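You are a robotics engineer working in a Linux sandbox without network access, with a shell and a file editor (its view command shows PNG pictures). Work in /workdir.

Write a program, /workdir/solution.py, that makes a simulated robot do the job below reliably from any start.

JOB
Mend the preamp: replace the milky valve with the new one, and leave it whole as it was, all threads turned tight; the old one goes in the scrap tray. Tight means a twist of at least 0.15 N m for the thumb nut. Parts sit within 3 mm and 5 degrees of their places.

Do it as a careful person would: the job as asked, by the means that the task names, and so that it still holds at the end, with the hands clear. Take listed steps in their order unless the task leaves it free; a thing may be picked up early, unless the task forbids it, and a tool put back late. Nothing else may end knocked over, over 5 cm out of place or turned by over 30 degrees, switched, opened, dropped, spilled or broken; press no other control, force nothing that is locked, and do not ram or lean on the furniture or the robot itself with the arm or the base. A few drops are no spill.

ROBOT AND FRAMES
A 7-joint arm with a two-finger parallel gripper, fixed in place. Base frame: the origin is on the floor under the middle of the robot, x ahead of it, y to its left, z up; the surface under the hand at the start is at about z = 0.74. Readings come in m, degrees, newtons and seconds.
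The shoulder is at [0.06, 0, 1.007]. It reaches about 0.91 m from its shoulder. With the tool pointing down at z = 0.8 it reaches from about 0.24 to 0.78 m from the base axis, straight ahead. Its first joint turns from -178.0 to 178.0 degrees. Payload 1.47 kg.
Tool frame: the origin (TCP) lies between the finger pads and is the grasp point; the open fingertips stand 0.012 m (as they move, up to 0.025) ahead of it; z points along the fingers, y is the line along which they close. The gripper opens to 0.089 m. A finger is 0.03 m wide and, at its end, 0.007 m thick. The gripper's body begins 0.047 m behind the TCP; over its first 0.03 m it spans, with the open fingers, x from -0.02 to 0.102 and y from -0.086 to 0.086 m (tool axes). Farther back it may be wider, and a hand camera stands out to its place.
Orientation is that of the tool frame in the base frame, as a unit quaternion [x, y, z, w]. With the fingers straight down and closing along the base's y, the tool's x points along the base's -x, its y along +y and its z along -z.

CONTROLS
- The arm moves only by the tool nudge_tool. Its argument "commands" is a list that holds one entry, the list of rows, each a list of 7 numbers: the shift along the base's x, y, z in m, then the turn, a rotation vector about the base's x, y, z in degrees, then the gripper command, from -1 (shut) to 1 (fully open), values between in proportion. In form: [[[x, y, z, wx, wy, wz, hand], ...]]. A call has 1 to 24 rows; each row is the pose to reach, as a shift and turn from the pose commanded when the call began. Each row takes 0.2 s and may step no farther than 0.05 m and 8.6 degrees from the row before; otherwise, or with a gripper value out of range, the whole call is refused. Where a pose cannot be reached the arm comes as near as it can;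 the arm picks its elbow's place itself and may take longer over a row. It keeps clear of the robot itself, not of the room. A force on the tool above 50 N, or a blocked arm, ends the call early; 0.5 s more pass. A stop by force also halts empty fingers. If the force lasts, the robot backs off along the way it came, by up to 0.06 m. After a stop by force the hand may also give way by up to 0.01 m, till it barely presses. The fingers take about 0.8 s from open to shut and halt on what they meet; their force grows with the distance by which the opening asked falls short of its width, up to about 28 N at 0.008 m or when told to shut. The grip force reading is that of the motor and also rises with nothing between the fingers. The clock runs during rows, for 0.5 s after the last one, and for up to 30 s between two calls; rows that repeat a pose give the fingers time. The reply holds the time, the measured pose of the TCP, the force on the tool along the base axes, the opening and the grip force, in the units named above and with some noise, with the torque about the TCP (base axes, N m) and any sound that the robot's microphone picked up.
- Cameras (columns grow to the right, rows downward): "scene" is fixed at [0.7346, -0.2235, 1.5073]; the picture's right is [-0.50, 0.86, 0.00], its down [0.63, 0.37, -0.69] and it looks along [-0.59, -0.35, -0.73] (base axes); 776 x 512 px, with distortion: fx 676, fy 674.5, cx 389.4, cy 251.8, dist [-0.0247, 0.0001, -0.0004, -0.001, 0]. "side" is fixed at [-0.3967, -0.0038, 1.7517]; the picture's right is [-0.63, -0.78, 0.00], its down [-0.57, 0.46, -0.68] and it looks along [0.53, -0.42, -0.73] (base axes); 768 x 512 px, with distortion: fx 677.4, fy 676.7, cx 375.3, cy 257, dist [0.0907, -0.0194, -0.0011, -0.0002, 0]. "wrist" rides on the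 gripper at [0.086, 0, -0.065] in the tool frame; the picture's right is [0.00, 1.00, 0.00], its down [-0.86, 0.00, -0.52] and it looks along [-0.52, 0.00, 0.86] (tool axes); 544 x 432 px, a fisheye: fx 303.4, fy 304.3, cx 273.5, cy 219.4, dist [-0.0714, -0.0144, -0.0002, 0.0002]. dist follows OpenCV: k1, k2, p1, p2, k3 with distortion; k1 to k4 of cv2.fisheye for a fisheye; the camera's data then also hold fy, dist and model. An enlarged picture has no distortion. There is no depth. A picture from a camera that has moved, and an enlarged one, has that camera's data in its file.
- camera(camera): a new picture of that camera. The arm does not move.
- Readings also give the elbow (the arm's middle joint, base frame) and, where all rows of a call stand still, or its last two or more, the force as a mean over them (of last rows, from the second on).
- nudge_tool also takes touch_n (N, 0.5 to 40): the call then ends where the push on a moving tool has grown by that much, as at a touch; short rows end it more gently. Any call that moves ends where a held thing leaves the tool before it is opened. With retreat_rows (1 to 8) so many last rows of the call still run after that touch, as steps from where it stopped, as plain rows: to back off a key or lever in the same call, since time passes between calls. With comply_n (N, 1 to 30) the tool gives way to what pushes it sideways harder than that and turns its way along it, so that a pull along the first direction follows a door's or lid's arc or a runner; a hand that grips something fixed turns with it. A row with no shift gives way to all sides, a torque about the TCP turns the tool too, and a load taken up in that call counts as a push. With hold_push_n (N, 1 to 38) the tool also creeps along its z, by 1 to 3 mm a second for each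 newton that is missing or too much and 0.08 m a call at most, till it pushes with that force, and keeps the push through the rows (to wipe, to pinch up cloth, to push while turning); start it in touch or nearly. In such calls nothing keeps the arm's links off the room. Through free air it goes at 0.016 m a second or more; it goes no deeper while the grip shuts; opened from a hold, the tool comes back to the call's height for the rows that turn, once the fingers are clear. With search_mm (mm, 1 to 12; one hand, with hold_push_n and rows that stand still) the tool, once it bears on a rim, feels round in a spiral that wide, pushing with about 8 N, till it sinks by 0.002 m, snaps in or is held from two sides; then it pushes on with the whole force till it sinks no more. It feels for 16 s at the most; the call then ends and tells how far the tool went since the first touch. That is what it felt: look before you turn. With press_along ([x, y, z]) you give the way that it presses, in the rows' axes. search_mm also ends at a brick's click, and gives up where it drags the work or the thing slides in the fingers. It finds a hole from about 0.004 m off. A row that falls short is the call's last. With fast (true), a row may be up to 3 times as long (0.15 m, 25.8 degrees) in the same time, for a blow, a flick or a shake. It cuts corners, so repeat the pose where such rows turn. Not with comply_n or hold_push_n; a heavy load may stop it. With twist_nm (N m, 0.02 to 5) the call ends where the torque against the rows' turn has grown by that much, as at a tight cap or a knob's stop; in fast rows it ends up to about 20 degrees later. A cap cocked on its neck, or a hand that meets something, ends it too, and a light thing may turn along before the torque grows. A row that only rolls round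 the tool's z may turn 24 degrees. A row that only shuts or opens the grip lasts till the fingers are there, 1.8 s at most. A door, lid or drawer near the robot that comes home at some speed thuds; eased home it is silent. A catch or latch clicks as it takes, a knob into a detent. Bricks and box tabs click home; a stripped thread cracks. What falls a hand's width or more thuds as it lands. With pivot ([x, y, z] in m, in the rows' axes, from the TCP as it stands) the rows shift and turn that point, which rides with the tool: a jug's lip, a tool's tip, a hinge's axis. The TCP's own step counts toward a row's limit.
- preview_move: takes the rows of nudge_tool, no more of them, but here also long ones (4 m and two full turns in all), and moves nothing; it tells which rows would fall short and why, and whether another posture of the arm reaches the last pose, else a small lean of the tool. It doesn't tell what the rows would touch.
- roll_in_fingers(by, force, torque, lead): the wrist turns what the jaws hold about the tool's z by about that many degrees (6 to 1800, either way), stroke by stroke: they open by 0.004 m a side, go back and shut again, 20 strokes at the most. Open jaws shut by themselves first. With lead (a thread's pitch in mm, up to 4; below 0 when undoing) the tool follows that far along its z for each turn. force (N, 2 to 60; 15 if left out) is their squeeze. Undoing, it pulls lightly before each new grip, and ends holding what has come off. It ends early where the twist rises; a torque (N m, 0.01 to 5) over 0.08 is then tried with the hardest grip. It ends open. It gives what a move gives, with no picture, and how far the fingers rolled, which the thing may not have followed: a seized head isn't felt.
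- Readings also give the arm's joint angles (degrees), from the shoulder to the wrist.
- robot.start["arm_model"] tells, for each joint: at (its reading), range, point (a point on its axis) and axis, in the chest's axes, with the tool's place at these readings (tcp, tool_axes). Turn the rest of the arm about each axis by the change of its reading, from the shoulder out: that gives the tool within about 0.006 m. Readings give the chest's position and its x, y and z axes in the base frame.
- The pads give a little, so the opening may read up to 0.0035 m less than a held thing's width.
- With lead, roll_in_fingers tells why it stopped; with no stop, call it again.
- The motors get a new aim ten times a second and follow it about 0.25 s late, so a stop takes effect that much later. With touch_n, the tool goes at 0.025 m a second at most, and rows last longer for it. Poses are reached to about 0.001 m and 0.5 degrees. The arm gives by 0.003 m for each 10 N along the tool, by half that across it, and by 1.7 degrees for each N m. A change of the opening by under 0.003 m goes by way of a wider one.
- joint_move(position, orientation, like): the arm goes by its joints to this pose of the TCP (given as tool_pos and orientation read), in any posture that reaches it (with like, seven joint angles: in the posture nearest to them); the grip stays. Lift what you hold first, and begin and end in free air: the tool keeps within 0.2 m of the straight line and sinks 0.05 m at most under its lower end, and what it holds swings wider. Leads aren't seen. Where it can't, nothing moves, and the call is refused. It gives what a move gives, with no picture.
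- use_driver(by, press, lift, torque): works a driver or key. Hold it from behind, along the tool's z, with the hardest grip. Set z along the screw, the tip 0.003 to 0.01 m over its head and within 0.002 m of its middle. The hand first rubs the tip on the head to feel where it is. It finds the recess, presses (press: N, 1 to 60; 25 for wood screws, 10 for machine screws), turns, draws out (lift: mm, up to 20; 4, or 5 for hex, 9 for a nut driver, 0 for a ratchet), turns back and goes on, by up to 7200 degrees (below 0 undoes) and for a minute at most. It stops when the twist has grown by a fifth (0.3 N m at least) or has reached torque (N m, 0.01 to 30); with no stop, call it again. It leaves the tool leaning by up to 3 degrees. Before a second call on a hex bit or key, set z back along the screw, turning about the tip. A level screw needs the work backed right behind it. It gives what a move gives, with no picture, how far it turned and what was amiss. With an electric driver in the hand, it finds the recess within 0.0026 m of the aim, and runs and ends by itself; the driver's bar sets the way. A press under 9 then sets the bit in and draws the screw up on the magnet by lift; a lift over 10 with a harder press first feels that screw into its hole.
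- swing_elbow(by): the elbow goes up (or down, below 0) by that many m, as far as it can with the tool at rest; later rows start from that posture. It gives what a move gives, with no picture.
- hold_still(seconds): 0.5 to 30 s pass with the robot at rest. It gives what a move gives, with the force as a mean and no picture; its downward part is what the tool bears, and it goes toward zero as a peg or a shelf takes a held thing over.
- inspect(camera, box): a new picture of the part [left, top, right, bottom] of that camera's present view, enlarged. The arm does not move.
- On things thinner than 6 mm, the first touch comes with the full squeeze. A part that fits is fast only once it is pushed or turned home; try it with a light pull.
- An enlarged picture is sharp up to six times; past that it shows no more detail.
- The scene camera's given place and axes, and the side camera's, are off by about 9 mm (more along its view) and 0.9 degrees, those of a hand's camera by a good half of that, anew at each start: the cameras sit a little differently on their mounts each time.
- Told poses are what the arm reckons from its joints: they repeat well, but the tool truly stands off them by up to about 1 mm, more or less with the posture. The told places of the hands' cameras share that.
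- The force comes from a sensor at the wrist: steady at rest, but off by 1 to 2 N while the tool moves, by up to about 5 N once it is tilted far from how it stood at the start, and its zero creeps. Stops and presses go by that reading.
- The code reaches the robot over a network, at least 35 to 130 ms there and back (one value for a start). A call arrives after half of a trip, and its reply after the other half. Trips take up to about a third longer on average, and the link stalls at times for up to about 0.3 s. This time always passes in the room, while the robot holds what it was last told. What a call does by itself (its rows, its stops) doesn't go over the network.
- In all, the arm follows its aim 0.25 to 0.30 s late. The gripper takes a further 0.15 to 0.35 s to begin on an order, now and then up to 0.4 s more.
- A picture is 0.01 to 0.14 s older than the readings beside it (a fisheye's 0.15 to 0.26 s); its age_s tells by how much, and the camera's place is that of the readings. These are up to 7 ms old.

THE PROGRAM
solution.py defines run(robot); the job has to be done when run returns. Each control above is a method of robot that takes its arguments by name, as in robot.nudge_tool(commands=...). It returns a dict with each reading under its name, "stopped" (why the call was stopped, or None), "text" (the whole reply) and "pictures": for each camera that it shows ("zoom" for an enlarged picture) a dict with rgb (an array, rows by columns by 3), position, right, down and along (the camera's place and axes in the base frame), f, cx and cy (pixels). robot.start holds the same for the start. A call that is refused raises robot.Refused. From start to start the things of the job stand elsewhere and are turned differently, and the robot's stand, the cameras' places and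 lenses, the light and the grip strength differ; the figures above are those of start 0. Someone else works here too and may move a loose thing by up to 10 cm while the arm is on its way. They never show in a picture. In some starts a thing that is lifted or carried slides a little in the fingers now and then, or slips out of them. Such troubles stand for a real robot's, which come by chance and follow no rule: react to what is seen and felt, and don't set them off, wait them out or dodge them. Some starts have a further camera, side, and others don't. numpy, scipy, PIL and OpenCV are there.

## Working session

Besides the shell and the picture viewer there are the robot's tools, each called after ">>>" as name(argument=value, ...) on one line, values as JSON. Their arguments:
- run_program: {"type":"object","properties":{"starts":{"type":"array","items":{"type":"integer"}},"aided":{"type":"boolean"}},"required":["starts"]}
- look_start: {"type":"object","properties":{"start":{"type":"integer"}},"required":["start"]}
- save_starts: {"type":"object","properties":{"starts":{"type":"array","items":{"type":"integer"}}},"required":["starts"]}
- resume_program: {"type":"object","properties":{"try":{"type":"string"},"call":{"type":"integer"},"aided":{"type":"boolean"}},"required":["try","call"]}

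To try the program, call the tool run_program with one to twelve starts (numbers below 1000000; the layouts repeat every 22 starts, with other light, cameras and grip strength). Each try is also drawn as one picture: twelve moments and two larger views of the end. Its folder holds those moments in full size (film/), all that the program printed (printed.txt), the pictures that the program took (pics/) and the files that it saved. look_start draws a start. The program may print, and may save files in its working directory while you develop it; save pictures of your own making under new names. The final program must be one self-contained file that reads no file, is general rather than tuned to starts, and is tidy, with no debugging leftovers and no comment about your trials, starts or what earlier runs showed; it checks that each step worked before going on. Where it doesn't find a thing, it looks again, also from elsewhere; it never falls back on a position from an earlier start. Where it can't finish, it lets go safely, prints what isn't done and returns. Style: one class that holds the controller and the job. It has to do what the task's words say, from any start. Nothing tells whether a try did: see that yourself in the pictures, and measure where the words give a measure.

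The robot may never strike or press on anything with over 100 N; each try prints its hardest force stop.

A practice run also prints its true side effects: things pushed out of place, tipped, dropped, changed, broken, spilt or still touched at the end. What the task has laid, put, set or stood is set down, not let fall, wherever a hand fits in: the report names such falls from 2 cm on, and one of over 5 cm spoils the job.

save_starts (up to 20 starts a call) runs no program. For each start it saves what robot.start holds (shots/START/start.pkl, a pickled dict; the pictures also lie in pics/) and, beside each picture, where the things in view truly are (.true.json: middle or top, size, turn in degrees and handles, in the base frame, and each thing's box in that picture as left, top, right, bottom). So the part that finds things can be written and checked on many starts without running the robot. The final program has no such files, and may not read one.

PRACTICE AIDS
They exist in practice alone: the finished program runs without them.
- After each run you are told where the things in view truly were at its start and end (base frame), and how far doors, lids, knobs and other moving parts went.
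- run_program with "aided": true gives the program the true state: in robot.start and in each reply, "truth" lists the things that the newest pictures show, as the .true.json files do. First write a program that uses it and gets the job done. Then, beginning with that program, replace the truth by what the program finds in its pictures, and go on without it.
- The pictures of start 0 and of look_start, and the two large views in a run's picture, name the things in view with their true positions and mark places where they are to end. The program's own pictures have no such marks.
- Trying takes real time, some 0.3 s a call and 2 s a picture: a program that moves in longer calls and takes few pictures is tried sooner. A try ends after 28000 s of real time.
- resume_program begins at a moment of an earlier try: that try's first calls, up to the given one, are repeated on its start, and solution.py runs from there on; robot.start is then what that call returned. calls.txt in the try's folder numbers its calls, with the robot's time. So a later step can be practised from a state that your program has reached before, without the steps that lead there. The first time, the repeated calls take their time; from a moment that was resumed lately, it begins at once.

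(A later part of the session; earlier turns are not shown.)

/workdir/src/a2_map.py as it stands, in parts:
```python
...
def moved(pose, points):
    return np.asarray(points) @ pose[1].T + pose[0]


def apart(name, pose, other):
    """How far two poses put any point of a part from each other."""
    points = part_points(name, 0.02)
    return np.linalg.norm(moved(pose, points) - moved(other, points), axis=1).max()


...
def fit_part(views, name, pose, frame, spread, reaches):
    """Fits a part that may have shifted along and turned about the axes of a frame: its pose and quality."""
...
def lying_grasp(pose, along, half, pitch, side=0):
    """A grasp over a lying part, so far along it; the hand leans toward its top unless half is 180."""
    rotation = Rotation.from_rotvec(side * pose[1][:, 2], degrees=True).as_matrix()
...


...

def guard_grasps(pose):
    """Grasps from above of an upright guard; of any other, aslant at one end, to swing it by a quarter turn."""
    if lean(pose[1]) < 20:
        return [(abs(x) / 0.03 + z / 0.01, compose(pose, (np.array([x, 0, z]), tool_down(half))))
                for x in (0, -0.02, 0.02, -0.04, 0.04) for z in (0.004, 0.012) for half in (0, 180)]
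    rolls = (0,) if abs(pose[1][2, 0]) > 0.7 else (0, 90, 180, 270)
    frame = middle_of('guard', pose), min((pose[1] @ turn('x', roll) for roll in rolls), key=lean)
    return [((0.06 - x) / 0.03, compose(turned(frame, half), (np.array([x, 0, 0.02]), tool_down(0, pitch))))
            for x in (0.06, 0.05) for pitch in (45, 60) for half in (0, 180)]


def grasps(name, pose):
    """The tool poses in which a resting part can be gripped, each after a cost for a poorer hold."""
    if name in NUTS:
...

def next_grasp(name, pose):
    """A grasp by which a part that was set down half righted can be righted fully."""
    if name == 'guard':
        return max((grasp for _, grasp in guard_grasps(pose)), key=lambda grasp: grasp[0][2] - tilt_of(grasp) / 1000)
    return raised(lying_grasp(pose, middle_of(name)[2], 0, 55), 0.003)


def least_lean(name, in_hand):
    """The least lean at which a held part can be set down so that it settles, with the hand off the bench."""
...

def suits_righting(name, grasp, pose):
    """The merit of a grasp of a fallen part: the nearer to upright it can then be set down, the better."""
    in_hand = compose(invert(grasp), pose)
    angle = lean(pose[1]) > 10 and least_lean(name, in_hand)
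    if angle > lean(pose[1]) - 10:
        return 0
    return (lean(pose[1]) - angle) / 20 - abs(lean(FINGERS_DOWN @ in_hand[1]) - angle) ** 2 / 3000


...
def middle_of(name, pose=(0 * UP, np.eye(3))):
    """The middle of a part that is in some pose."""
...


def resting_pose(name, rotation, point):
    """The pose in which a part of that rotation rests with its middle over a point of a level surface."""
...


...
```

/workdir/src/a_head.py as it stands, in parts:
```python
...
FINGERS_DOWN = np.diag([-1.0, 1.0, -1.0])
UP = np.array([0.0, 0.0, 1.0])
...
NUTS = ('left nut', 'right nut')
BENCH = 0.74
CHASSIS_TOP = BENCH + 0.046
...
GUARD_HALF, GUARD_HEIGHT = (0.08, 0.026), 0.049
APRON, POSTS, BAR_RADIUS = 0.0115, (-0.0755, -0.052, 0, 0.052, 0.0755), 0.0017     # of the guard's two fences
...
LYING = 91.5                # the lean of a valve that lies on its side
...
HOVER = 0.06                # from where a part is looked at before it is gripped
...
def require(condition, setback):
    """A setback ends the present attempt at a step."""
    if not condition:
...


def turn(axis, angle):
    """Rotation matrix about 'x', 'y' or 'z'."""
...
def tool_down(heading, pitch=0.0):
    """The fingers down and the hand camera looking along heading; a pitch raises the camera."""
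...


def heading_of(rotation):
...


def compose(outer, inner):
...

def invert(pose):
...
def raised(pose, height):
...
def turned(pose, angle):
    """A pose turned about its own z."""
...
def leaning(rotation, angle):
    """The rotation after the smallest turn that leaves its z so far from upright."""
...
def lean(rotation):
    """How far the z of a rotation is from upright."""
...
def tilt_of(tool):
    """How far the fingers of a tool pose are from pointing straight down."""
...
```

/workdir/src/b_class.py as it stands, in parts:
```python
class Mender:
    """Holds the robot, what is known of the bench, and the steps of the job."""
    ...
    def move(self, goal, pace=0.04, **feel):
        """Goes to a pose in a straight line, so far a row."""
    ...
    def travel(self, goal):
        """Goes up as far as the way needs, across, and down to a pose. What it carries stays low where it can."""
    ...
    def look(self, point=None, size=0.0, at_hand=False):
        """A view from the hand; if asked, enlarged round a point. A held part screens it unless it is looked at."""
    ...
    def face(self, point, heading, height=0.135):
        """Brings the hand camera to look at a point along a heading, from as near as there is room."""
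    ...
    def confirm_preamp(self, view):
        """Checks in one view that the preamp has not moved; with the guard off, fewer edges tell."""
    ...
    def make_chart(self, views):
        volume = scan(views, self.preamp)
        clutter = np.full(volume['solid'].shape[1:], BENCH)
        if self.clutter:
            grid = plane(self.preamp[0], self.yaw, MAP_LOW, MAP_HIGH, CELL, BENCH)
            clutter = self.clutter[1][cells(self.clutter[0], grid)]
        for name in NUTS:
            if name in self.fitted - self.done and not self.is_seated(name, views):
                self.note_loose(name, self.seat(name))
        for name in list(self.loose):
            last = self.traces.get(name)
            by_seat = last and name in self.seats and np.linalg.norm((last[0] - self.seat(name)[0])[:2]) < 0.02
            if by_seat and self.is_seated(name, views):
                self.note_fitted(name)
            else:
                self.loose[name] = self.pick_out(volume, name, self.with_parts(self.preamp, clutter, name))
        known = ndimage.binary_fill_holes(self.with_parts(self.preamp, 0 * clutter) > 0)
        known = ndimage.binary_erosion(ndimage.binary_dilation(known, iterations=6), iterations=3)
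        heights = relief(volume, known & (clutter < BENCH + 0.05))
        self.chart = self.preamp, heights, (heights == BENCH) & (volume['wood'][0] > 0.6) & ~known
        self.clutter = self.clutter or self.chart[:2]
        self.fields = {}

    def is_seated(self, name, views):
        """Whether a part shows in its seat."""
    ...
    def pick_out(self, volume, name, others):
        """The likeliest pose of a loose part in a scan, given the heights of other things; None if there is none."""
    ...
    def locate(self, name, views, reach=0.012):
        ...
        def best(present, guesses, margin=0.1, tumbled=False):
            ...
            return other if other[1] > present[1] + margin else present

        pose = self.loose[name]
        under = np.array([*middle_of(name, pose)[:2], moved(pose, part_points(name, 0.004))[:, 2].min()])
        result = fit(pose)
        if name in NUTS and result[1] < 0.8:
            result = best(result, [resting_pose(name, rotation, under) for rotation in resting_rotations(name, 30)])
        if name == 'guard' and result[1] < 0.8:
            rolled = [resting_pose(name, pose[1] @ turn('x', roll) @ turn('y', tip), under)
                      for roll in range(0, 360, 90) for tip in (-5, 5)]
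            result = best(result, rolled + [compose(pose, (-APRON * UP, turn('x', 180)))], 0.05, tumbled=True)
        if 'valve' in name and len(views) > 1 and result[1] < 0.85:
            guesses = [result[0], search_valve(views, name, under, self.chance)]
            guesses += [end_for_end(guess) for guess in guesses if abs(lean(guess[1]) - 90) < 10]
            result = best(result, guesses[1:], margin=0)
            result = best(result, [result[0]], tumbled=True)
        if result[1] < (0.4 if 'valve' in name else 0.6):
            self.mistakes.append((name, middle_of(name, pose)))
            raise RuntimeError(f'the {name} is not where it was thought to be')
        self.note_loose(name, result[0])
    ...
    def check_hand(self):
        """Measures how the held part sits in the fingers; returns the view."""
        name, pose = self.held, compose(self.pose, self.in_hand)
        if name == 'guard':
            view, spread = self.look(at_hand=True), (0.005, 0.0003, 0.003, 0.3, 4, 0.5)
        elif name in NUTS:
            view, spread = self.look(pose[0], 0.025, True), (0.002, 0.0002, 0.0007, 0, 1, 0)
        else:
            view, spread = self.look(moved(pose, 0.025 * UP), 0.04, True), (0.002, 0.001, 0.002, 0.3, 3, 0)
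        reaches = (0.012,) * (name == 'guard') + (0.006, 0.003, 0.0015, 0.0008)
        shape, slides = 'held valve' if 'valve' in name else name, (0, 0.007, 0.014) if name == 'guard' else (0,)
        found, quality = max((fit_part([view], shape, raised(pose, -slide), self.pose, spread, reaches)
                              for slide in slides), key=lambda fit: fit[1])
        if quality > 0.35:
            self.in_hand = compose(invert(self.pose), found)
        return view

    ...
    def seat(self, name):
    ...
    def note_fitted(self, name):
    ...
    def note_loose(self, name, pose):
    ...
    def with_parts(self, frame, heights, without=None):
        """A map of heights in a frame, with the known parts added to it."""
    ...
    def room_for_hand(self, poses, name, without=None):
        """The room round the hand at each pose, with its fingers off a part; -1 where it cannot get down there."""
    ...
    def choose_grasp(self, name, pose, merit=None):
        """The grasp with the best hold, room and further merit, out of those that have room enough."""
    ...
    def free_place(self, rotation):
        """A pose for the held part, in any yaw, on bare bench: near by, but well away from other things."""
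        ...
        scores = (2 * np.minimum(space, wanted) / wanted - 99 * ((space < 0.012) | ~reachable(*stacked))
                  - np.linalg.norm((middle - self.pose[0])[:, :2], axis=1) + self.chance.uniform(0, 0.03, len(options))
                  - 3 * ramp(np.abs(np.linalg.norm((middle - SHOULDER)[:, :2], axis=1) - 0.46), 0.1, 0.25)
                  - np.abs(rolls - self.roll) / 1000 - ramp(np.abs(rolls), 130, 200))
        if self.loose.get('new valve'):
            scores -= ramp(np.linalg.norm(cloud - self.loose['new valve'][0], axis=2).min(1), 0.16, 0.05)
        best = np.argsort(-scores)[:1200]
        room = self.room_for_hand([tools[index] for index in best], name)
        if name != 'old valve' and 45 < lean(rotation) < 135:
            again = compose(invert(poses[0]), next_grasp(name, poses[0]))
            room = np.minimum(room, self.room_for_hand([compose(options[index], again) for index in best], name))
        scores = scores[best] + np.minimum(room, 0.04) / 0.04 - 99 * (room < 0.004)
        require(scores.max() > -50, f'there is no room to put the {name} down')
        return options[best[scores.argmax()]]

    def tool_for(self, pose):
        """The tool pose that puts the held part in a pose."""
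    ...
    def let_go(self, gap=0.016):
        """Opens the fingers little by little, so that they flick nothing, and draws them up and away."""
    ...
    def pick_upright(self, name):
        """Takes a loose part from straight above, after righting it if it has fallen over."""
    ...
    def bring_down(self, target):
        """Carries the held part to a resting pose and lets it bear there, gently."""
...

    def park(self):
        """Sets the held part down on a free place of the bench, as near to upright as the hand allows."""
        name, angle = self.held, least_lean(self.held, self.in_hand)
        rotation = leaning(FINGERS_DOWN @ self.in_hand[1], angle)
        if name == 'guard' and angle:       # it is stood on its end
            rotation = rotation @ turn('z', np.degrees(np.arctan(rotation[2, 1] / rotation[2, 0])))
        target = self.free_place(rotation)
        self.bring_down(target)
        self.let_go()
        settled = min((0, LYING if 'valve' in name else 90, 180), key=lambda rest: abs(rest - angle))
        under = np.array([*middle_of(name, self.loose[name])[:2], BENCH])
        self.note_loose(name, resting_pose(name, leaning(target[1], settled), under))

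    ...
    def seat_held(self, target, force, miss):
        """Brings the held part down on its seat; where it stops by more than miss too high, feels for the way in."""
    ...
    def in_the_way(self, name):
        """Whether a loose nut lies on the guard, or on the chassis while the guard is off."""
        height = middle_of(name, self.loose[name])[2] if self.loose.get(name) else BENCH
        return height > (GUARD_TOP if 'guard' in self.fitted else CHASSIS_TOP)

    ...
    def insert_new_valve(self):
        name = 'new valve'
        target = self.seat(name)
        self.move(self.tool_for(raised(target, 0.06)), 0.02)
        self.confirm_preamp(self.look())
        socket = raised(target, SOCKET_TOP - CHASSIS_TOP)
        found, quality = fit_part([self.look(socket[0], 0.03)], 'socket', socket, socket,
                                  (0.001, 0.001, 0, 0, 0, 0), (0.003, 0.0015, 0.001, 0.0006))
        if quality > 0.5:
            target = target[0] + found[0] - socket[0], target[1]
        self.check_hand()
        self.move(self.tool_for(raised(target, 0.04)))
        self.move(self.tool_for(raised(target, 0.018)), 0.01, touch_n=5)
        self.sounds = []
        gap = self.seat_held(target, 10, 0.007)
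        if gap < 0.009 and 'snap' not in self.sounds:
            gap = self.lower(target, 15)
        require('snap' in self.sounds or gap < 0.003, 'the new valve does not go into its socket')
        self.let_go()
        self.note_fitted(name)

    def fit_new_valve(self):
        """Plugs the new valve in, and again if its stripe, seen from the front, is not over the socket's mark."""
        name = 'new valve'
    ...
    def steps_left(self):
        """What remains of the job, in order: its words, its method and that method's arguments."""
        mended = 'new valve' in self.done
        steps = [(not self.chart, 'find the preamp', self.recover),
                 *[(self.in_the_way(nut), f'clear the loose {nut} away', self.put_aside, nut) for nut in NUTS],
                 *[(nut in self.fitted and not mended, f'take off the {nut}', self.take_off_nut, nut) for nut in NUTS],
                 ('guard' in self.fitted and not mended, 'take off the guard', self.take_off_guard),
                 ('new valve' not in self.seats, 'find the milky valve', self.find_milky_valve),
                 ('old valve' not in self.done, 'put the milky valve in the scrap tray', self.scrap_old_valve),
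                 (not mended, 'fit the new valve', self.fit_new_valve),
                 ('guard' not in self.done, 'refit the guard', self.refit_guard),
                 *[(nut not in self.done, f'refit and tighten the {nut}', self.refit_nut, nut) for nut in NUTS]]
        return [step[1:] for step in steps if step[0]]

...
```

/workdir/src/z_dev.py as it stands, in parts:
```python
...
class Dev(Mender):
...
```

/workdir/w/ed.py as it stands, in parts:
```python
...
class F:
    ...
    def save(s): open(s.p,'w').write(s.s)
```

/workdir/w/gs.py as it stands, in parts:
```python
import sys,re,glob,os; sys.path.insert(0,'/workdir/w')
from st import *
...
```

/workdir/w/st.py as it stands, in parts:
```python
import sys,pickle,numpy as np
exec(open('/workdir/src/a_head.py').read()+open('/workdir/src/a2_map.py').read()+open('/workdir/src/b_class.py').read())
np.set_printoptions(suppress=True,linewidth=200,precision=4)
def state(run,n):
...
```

View /tmp/a.png

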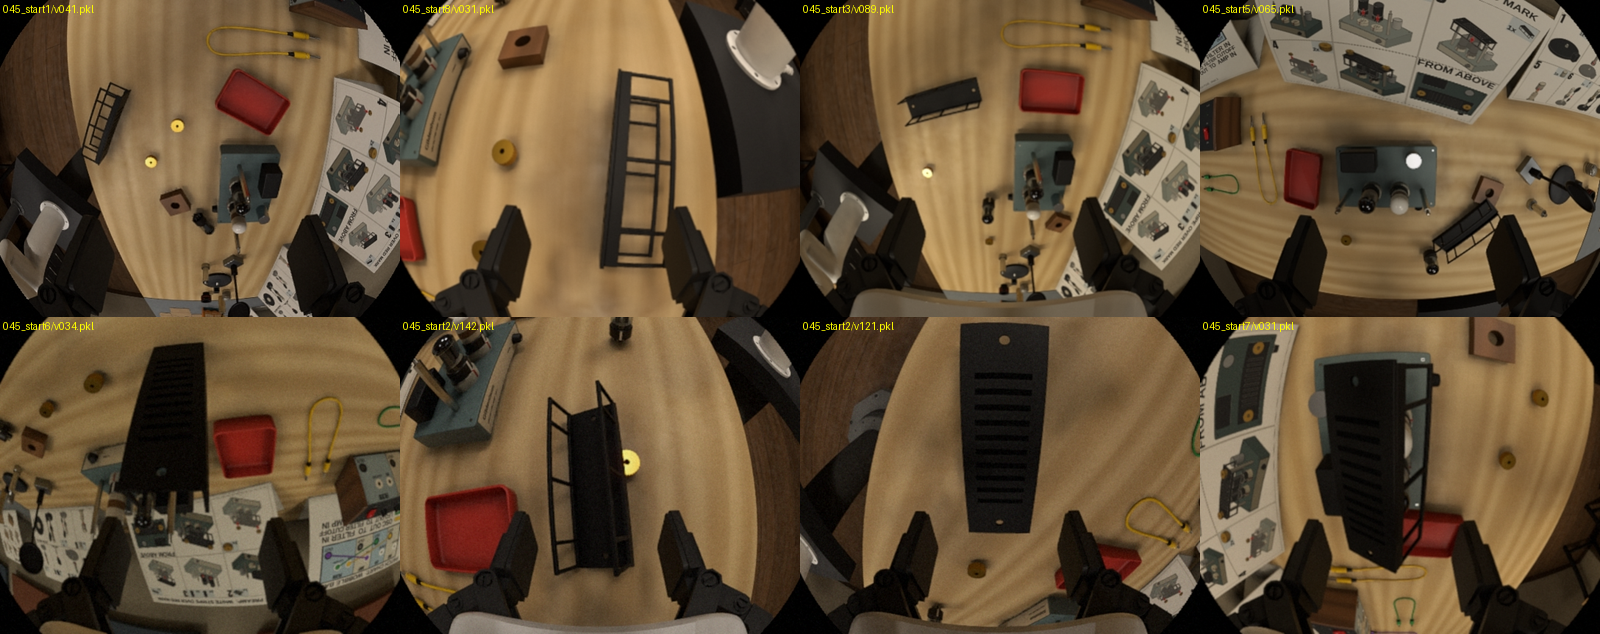

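```bash
cd /workdir; python - <<'E'
import sys
sys.path.insert(0,'/workdir/w'); from ed import F
f=F('a2_map.py')
f.fn('guard_grasps','''
def guard_grasps(pose):
    """Grasps of the guard from above; of a fallen one rather aslant at one end, to swing it by a quarter turn."""
    ways = [(abs(x) / 0.03 + z / 0.01, x, z, 0) for x in (0, -0.02, 0.02, -0.04, 0.04) for z in (0.004, 0.012)]
    if lean(pose[1]) > 45:
        rolls = (0,) if abs(pose[1][2, 0]) > 0.7 else (90, 180, 270)
        rotation = min((pose[1] @ turn('x', roll) for roll in rolls), key=lean)
        pose = middle_of('guard', pose) + GUARD_HEIGHT / 2 * rotation[:, 2], rotation
        ways = ([(0, 0.06, -0.004, pitch) for pitch in (45, 60)] + [(0.3, 0.05, -0.004, pitch) for pitch in (45, 60)]
                + [(2, 0.065, -0.004, 90)] + [(2 + cost, x, z - 0.004, 0) for cost, x, z, _ in ways])
    return [(cost, compose(turned(pose, half), (np.array([x, 0, z]), tool_down(0, pitch))))
            for cost, x, z, pitch in ways for half in (0, 180)]
''')
f.fn('next_grasp','''
def next_grasp(name, pose):
    """A grasp by which a fallen part, once it is set down in a pose, can be righted further."""
    if name == 'guard':
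        return max((grasp for cost, grasp in guard_grasps(pose) if not cost), key=lambda grasp: grasp[0][2])
    return raised(lying_grasp(pose, middle_of(name)[2], 0, 55), 0.003)
''')
f.rep('''    if name == 'guard':
        return 0 if lean(rotation) < 75 else 90
''','')
f.rep('''def suits_righting(name, grasp, pose):''','''def set_down_rotations(name, in_hand):
    """The rotation in which a held part is set down, as near to upright as may be, and that in which it settles."""
    rotation = FINGERS_DOWN @ in_hand[1]
    if name == 'guard':
        axes = np.vstack([np.eye(3), -np.eye(3)])
        upward = rotation @ axes[np.argmax(axes @ rotation[2] * [1.3, 1, 2.7, 1.3, 1, 1])]
        return 2 * [Rotation.align_vectors([UP], [upward])[0].as_matrix() @ rotation]
    angle = least_lean(name, in_hand)
    settled = min((0, 90 if name in NUTS else LYING, 180), key=lambda rest: abs(rest - angle))
    return leaning(rotation, angle), leaning(rotation, settled)


def suits_righting(name, grasp, pose):''')
f.rep('''    if angle > lean(pose[1]) - 10:
        return 0''','''    if name == 'guard' or angle > lean(pose[1]) - 10:
        return 0''')
f.save()
f=F('b_class.py')
f.fn('park','''
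    def park(self):
        """Sets the held part down on a free place of the bench."""
        name = self.held
        rotation, settled = set_down_rotations(name, self.in_hand)
        target = self.free_place(rotation)
        self.bring_down(target)
        self.let_go()
        under = np.array([*middle_of(name, self.loose[name])[:2], BENCH])
        self.note_loose(name, resting_pose(name, target[1] @ rotation.T @ settled, under))
''')
f.rep('''        if name != 'old valve' and 45 < lean(rotation) < 135:''','''        if name != 'old valve' and lean(rotation) > 45 and (name == 'guard' or lean(rotation) < 135):''')
f.rep('''            rolled = [resting_pose(name, pose[1] @ turn('x', roll) @ turn('y', tip), under)
                      for roll in range(0, 360, 90) for tip in (-5, 5)]
            result = best(result, rolled + [compose(pose, (-APRON * UP, turn('x', 180)))], 0.05, tumbled=True)
''','''            rolled = [resting_pose(name, pose[1] @ turn('x', roll), under) for roll in range(0, 360, 30)]
            result = best(result, rolled[3::3] + [compose(pose, (-APRON * UP, turn('x', 180)))])
            tipped = [(result[0][0], result[0][1] @ turn('y', angle)) for angle in (-5, 5)]
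            result = best(result, rolled + tipped, tumbled=True)
''')
f.rep('''            if by_seat and self.is_seated(name, views):
                self.note_fitted(name)
            else:
                self.loose[name] = self.pick_out(volume, name, self.with_parts(self.preamp, clutter, name))
''','''            if not (by_seat and self.is_seated(name, views)):
                self.loose[name] = self.pick_out(volume, name, self.with_parts(self.preamp, clutter, name))
            elif name == 'guard':       # it may rest askew on the tips of the studs
                self.loose[name] = raised(self.seat(name), 0.006)
            else:
                self.note_fitted(name)
''')
f.rep('''"""Whether a loose nut lies on the guard, or on the chassis while the guard is off."""''','''"""Whether a loose part lies on the guard, or higher than the chassis while the guard is off."""''')
f.rep('''                 *[(self.in_the_way(nut), f'clear the loose {nut} away', self.put_aside, nut) for nut in NUTS],
''','''                 *[(self.in_the_way(name), f'clear the loose {name} away', self.put_aside, name)
                   for name in (*NUTS, 'guard')],
''')
f.rep('''        target = self.seat(name)
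        if name not in self.fitted:
            self.face(moved(self.preamp, CHASSIS_TOP * UP), heading_of(self.pose[1]), 0.2)
            self.confirm_preamp(self.look())
            self.pick_upright(name)
            self.travel(self.tool_for(raised(target, 0.08)))
            self.check_hand()
            self.move(self.tool_for(raised(target, 0.07)))
            self.move(self.tool_for(raised(target, 0.014)), 0.01, touch_n=5)
            require(self.seat_held(target, 5, 0.008) < 0.008, 'the guard does not go over the studs')
            self.let_go()
            self.note_fitted(name)
        else:
            self.travel(raised(self.choose_grasp(name, target), HOVER))
        found, quality = fit_part([self.look()], name, target, target, (0.002, 0.002, 0.004, 2, 2, 1),
                                  (0.006, 0.003, 0.002, 0.001))
        if quality < 0.4 or apart(name, found, target) > 0.004:
            self.note_loose(name, found)
            raise RuntimeError('the guard is not home')
        self.done.add(name)
''','''        target = self.seat(name)
        self.face(moved(self.preamp, CHASSIS_TOP * UP), heading_of(self.pose[1]), 0.2)
        self.confirm_preamp(self.look())
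        self.pick_upright(name)
        self.travel(self.tool_for(raised(target, 0.08)))
        self.check_hand()
        self.move(self.tool_for(raised(target, 0.07)))
        self.move(self.tool_for(raised(target, 0.014)), 0.01, touch_n=5)
        require(self.seat_held(target, 5, 0.008) < 0.008, 'the guard does not go over the studs')
        self.let_go()
        found, quality = fit_part([self.look()], name, target, target, (0.002, 0.002, 0.004, 2, 2, 1),
                                  (0.006, 0.003, 0.002, 0.001))
        require(quality > 0.4 and apart(name, found, target) < 0.004, 'the guard is not home')
        self.note_fitted(name)
        self.done.add(name)
''')
f.save()
E
grep -n "note_fitted" src/b_class.py
```

```text
277:                self.note_fitted(name)
372:    def note_fitted(self, name):
633:            self.note_fitted(name)
804:        self.note_fitted(name)
841:        self.note_fitted(name)
856:        self.note_fitted(self.release())
```

```bash
cd /workdir; python - <<'E'
import sys
sys.path.insert(0,'/workdir/w'); from ed import F
f=F('a2_map.py')
f.rep("(2 + cost, x, z - 0.004, 0)","(2 + cost, x, z - 0.008, 0)")
f.rep('''    in_hand = compose(invert(grasp), pose)
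    angle = lean(pose[1]) > 10 and least_lean(name, in_hand)
    if name == 'guard' or angle > lean(pose[1]) - 10:
        return 0
    return (lean(pose[1]) - angle) / 20 - abs(lean(FINGERS_DOWN @ in_hand[1]) - angle) ** 2 / 3000
''','''    if name == 'guard' or lean(pose[1]) <= 10:
        return 0
    in_hand = compose(invert(grasp), pose)
    angle = least_lean(name, in_hand)
    gain = lean(pose[1]) - angle
    return gain / 20 - (lean(FINGERS_DOWN @ in_hand[1]) - angle) ** 2 / 3000 if gain >= 10 else 0
''')
f.save()
E
cat > src/x_right.py <<'E'

def _right(s):
    s.pick_upright('guard'); s.park(); s.righted = True
_steps = Mender.steps_left
Dev.right_guard = _right
Dev.steps_left = lambda s: [] if getattr(s, 'righted', 0) else _steps(s) if 'guard' in s.fitted or s.in_the_way('guard') else [('right', s.right_guard)]
LIMIT, MOST_SETBACKS = 2500, 4
E
for r in 1 2 3 5 6 7 8; do echo $r $(grep -E "== recover" runs/045_start$r/log.txt | sed 's/.*call //' | tr '\n' ' '); done
cat > w/offl.py <<'E'
import sys; sys.path.insert(0,'/workdir/w')
from st import *
for run,n in (('045_start1',227),('045_start8',203),('045_start3',381),('045_start5',413),('045_start6',284),('045_start2',668)):
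    m=state(run,n); pose=m.loose['guard']; G=grasps('guard',pose); r=m.room_for_hand([g for _,g in G],'guard')
    print(run,f'{lean(pose[1]):.0f}',[(round(c,1),round(x*1e3)) for (c,_),x in zip(G,r) if x>=0.004][:8])
    g=m.choose_grasp('guard',pose); m.held='guard'; m.in_hand=compose(invert(g),pose); m.loose.pop('guard')
    R,S=set_down_rotations('guard',m.in_hand); p=m.free_place(R); print('   tilt',round(tilt_of(g)),'-> lean',round(lean(R)),'xz',round(R[2,0],2),moved(invert(m.preamp),p[0]))
E
python w/offl.py
```

```text
1 0 178 205 227
2 0 182 262 297 378 438 478 535 604 642 668 695
3 0 143 195 228 261 298 340 381
5 0 175 212 247 329 373 413
6 0 179 226 261
7 0 180 209 232 255 278 301 324 347 370 393 416 439 462 485 508 531 554 577 600 623 646 669 693 716 739 762 785
8 0 177 203 231
045_start1 90 [(2.4, 66), (3.2, 68), (3.1, 74), (3.9, 77), (3.1, 62), (3.9, 66), (3.7, 75), (4.5, 79)]
   tilt 0 -> lean 90 xz -0.0 [ 0.3    -0.2245  0.766 ]
045_start8 90 [(2.4, 20), (2.4, 20), (3.2, 27), (3.2, 27), (3.1, 20), (3.1, 23), (3.9, 27), (3.9, 29)]
   tilt 0 -> lean 90 xz 0.0 [-0.3212 -0.2077  0.766 ]
045_start3 180 [(2.4, 78), (2.4, 124), (3.2, 84), (3.2, 125), (3.1, 70), (3.1, 114), (3.9, 77), (3.9, 116)]
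   tilt 0 -> lean 180 xz 0.0 [ 0.3  -0.22  0.74]
045_start5 180 [(2.4, 32), (2.4, 32), (3.2, 34), (3.2, 34), (3.1, 46), (3.1, 12), (3.9, 49), (3.9, 15)]
   tilt 0 -> lean 180 xz -0.0 [ 0.   -0.24  0.74]
045_start6 90 [(2, 4)]
   tilt 0 -> lean 90 xz -1.0 [-0.0678 -0.2188  0.82  ]
045_start2 180 [(0, 18), (0.3, 20), (2.4, 12), (2.4, 12), (3.2, 20), (3.2, 20), (3.1, 20), (3.1, 12)]
   tilt 45 -> lean 90 xz -1.0 [-0.3064 -0.2637  0.82  ]
```

```bash
cd /workdir && ls && cat mk.sh && wc -l src/*.py good_039.py && cat src/x_right.py && cat w/res.py
```

```text
__pycache__
d
good_039.py
mk.sh
pics
runs
shots
solution.py
src
src_bak_039
src_bak_042
src_bak_1530
src_bak_1715
src_bak_1810
src_bak_2010
src_bak_2210
start0
w
#!/bin/bash
cd /workdir; cat src/a_head.py src/a2_map.py src/b_class.py > solution.py
for f in "$@"; do cat src/$f.py >> solution.py; done
python -m py_compile solution.py && (python -m pyflakes solution.py 2>/dev/null | head; wc -l solution.py)
   433 src/a2_map.py
   537 src/a_head.py
   944 src/b_class.py
    26 src/x_guard.py
    17 src/x_hand.py
     5 src/x_nut.py
     7 src/x_off.py
     7 src/x_right.py
    28 src/x_tight.py
    41 src/y_drop.py
   116 src/z_dev.py
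  1837 good_039.py
  3998 total

def _right(s):
    s.pick_upright('guard'); s.park(); s.righted = True
_steps = Mender.steps_left
Dev.right_guard = _right
Dev.steps_left = lambda s: [] if getattr(s, 'righted', 0) else _steps(s) if 'guard' in s.fitted or s.in_the_way('guard') else [('right', s.right_guard)]
LIMIT, MOST_SETBACKS = 2500, 4
import sys,base64,zlib,pickle,re,os
d=f'/workdir/runs/{sys.argv[1]}'; n=int(sys.argv[2]); st=pickle.load(open(f'{d}/state{n}.pkl','rb'))
if 'clutter' not in st and st['chart']:
    first=int(re.search(r'== take_off_nut left nut call (\d+)',open(d+'/log.txt').read()).group(1))
    st['clutter']=pickle.load(open(f'{d}/state{first}.pkl','rb'))['chart'][:2]; st['mistakes']=[]
st.setdefault('felt',{n:__import__('numpy').zeros(3) for n in ('left nut','right nut')})
st.setdefault('traces',{k:v for k,v in st['loose'].items() if v})
for k in ('truths','all_truth'): st.pop(k,None)
b=base64.b64encode(zlib.compress(pickle.dumps(st))).decode()
open('/workdir/solution.py','a').write(f'\nSTATE = ({n}, "{b}")\nRECOVER_FIRST = {len(sys.argv)>3}\n')
```

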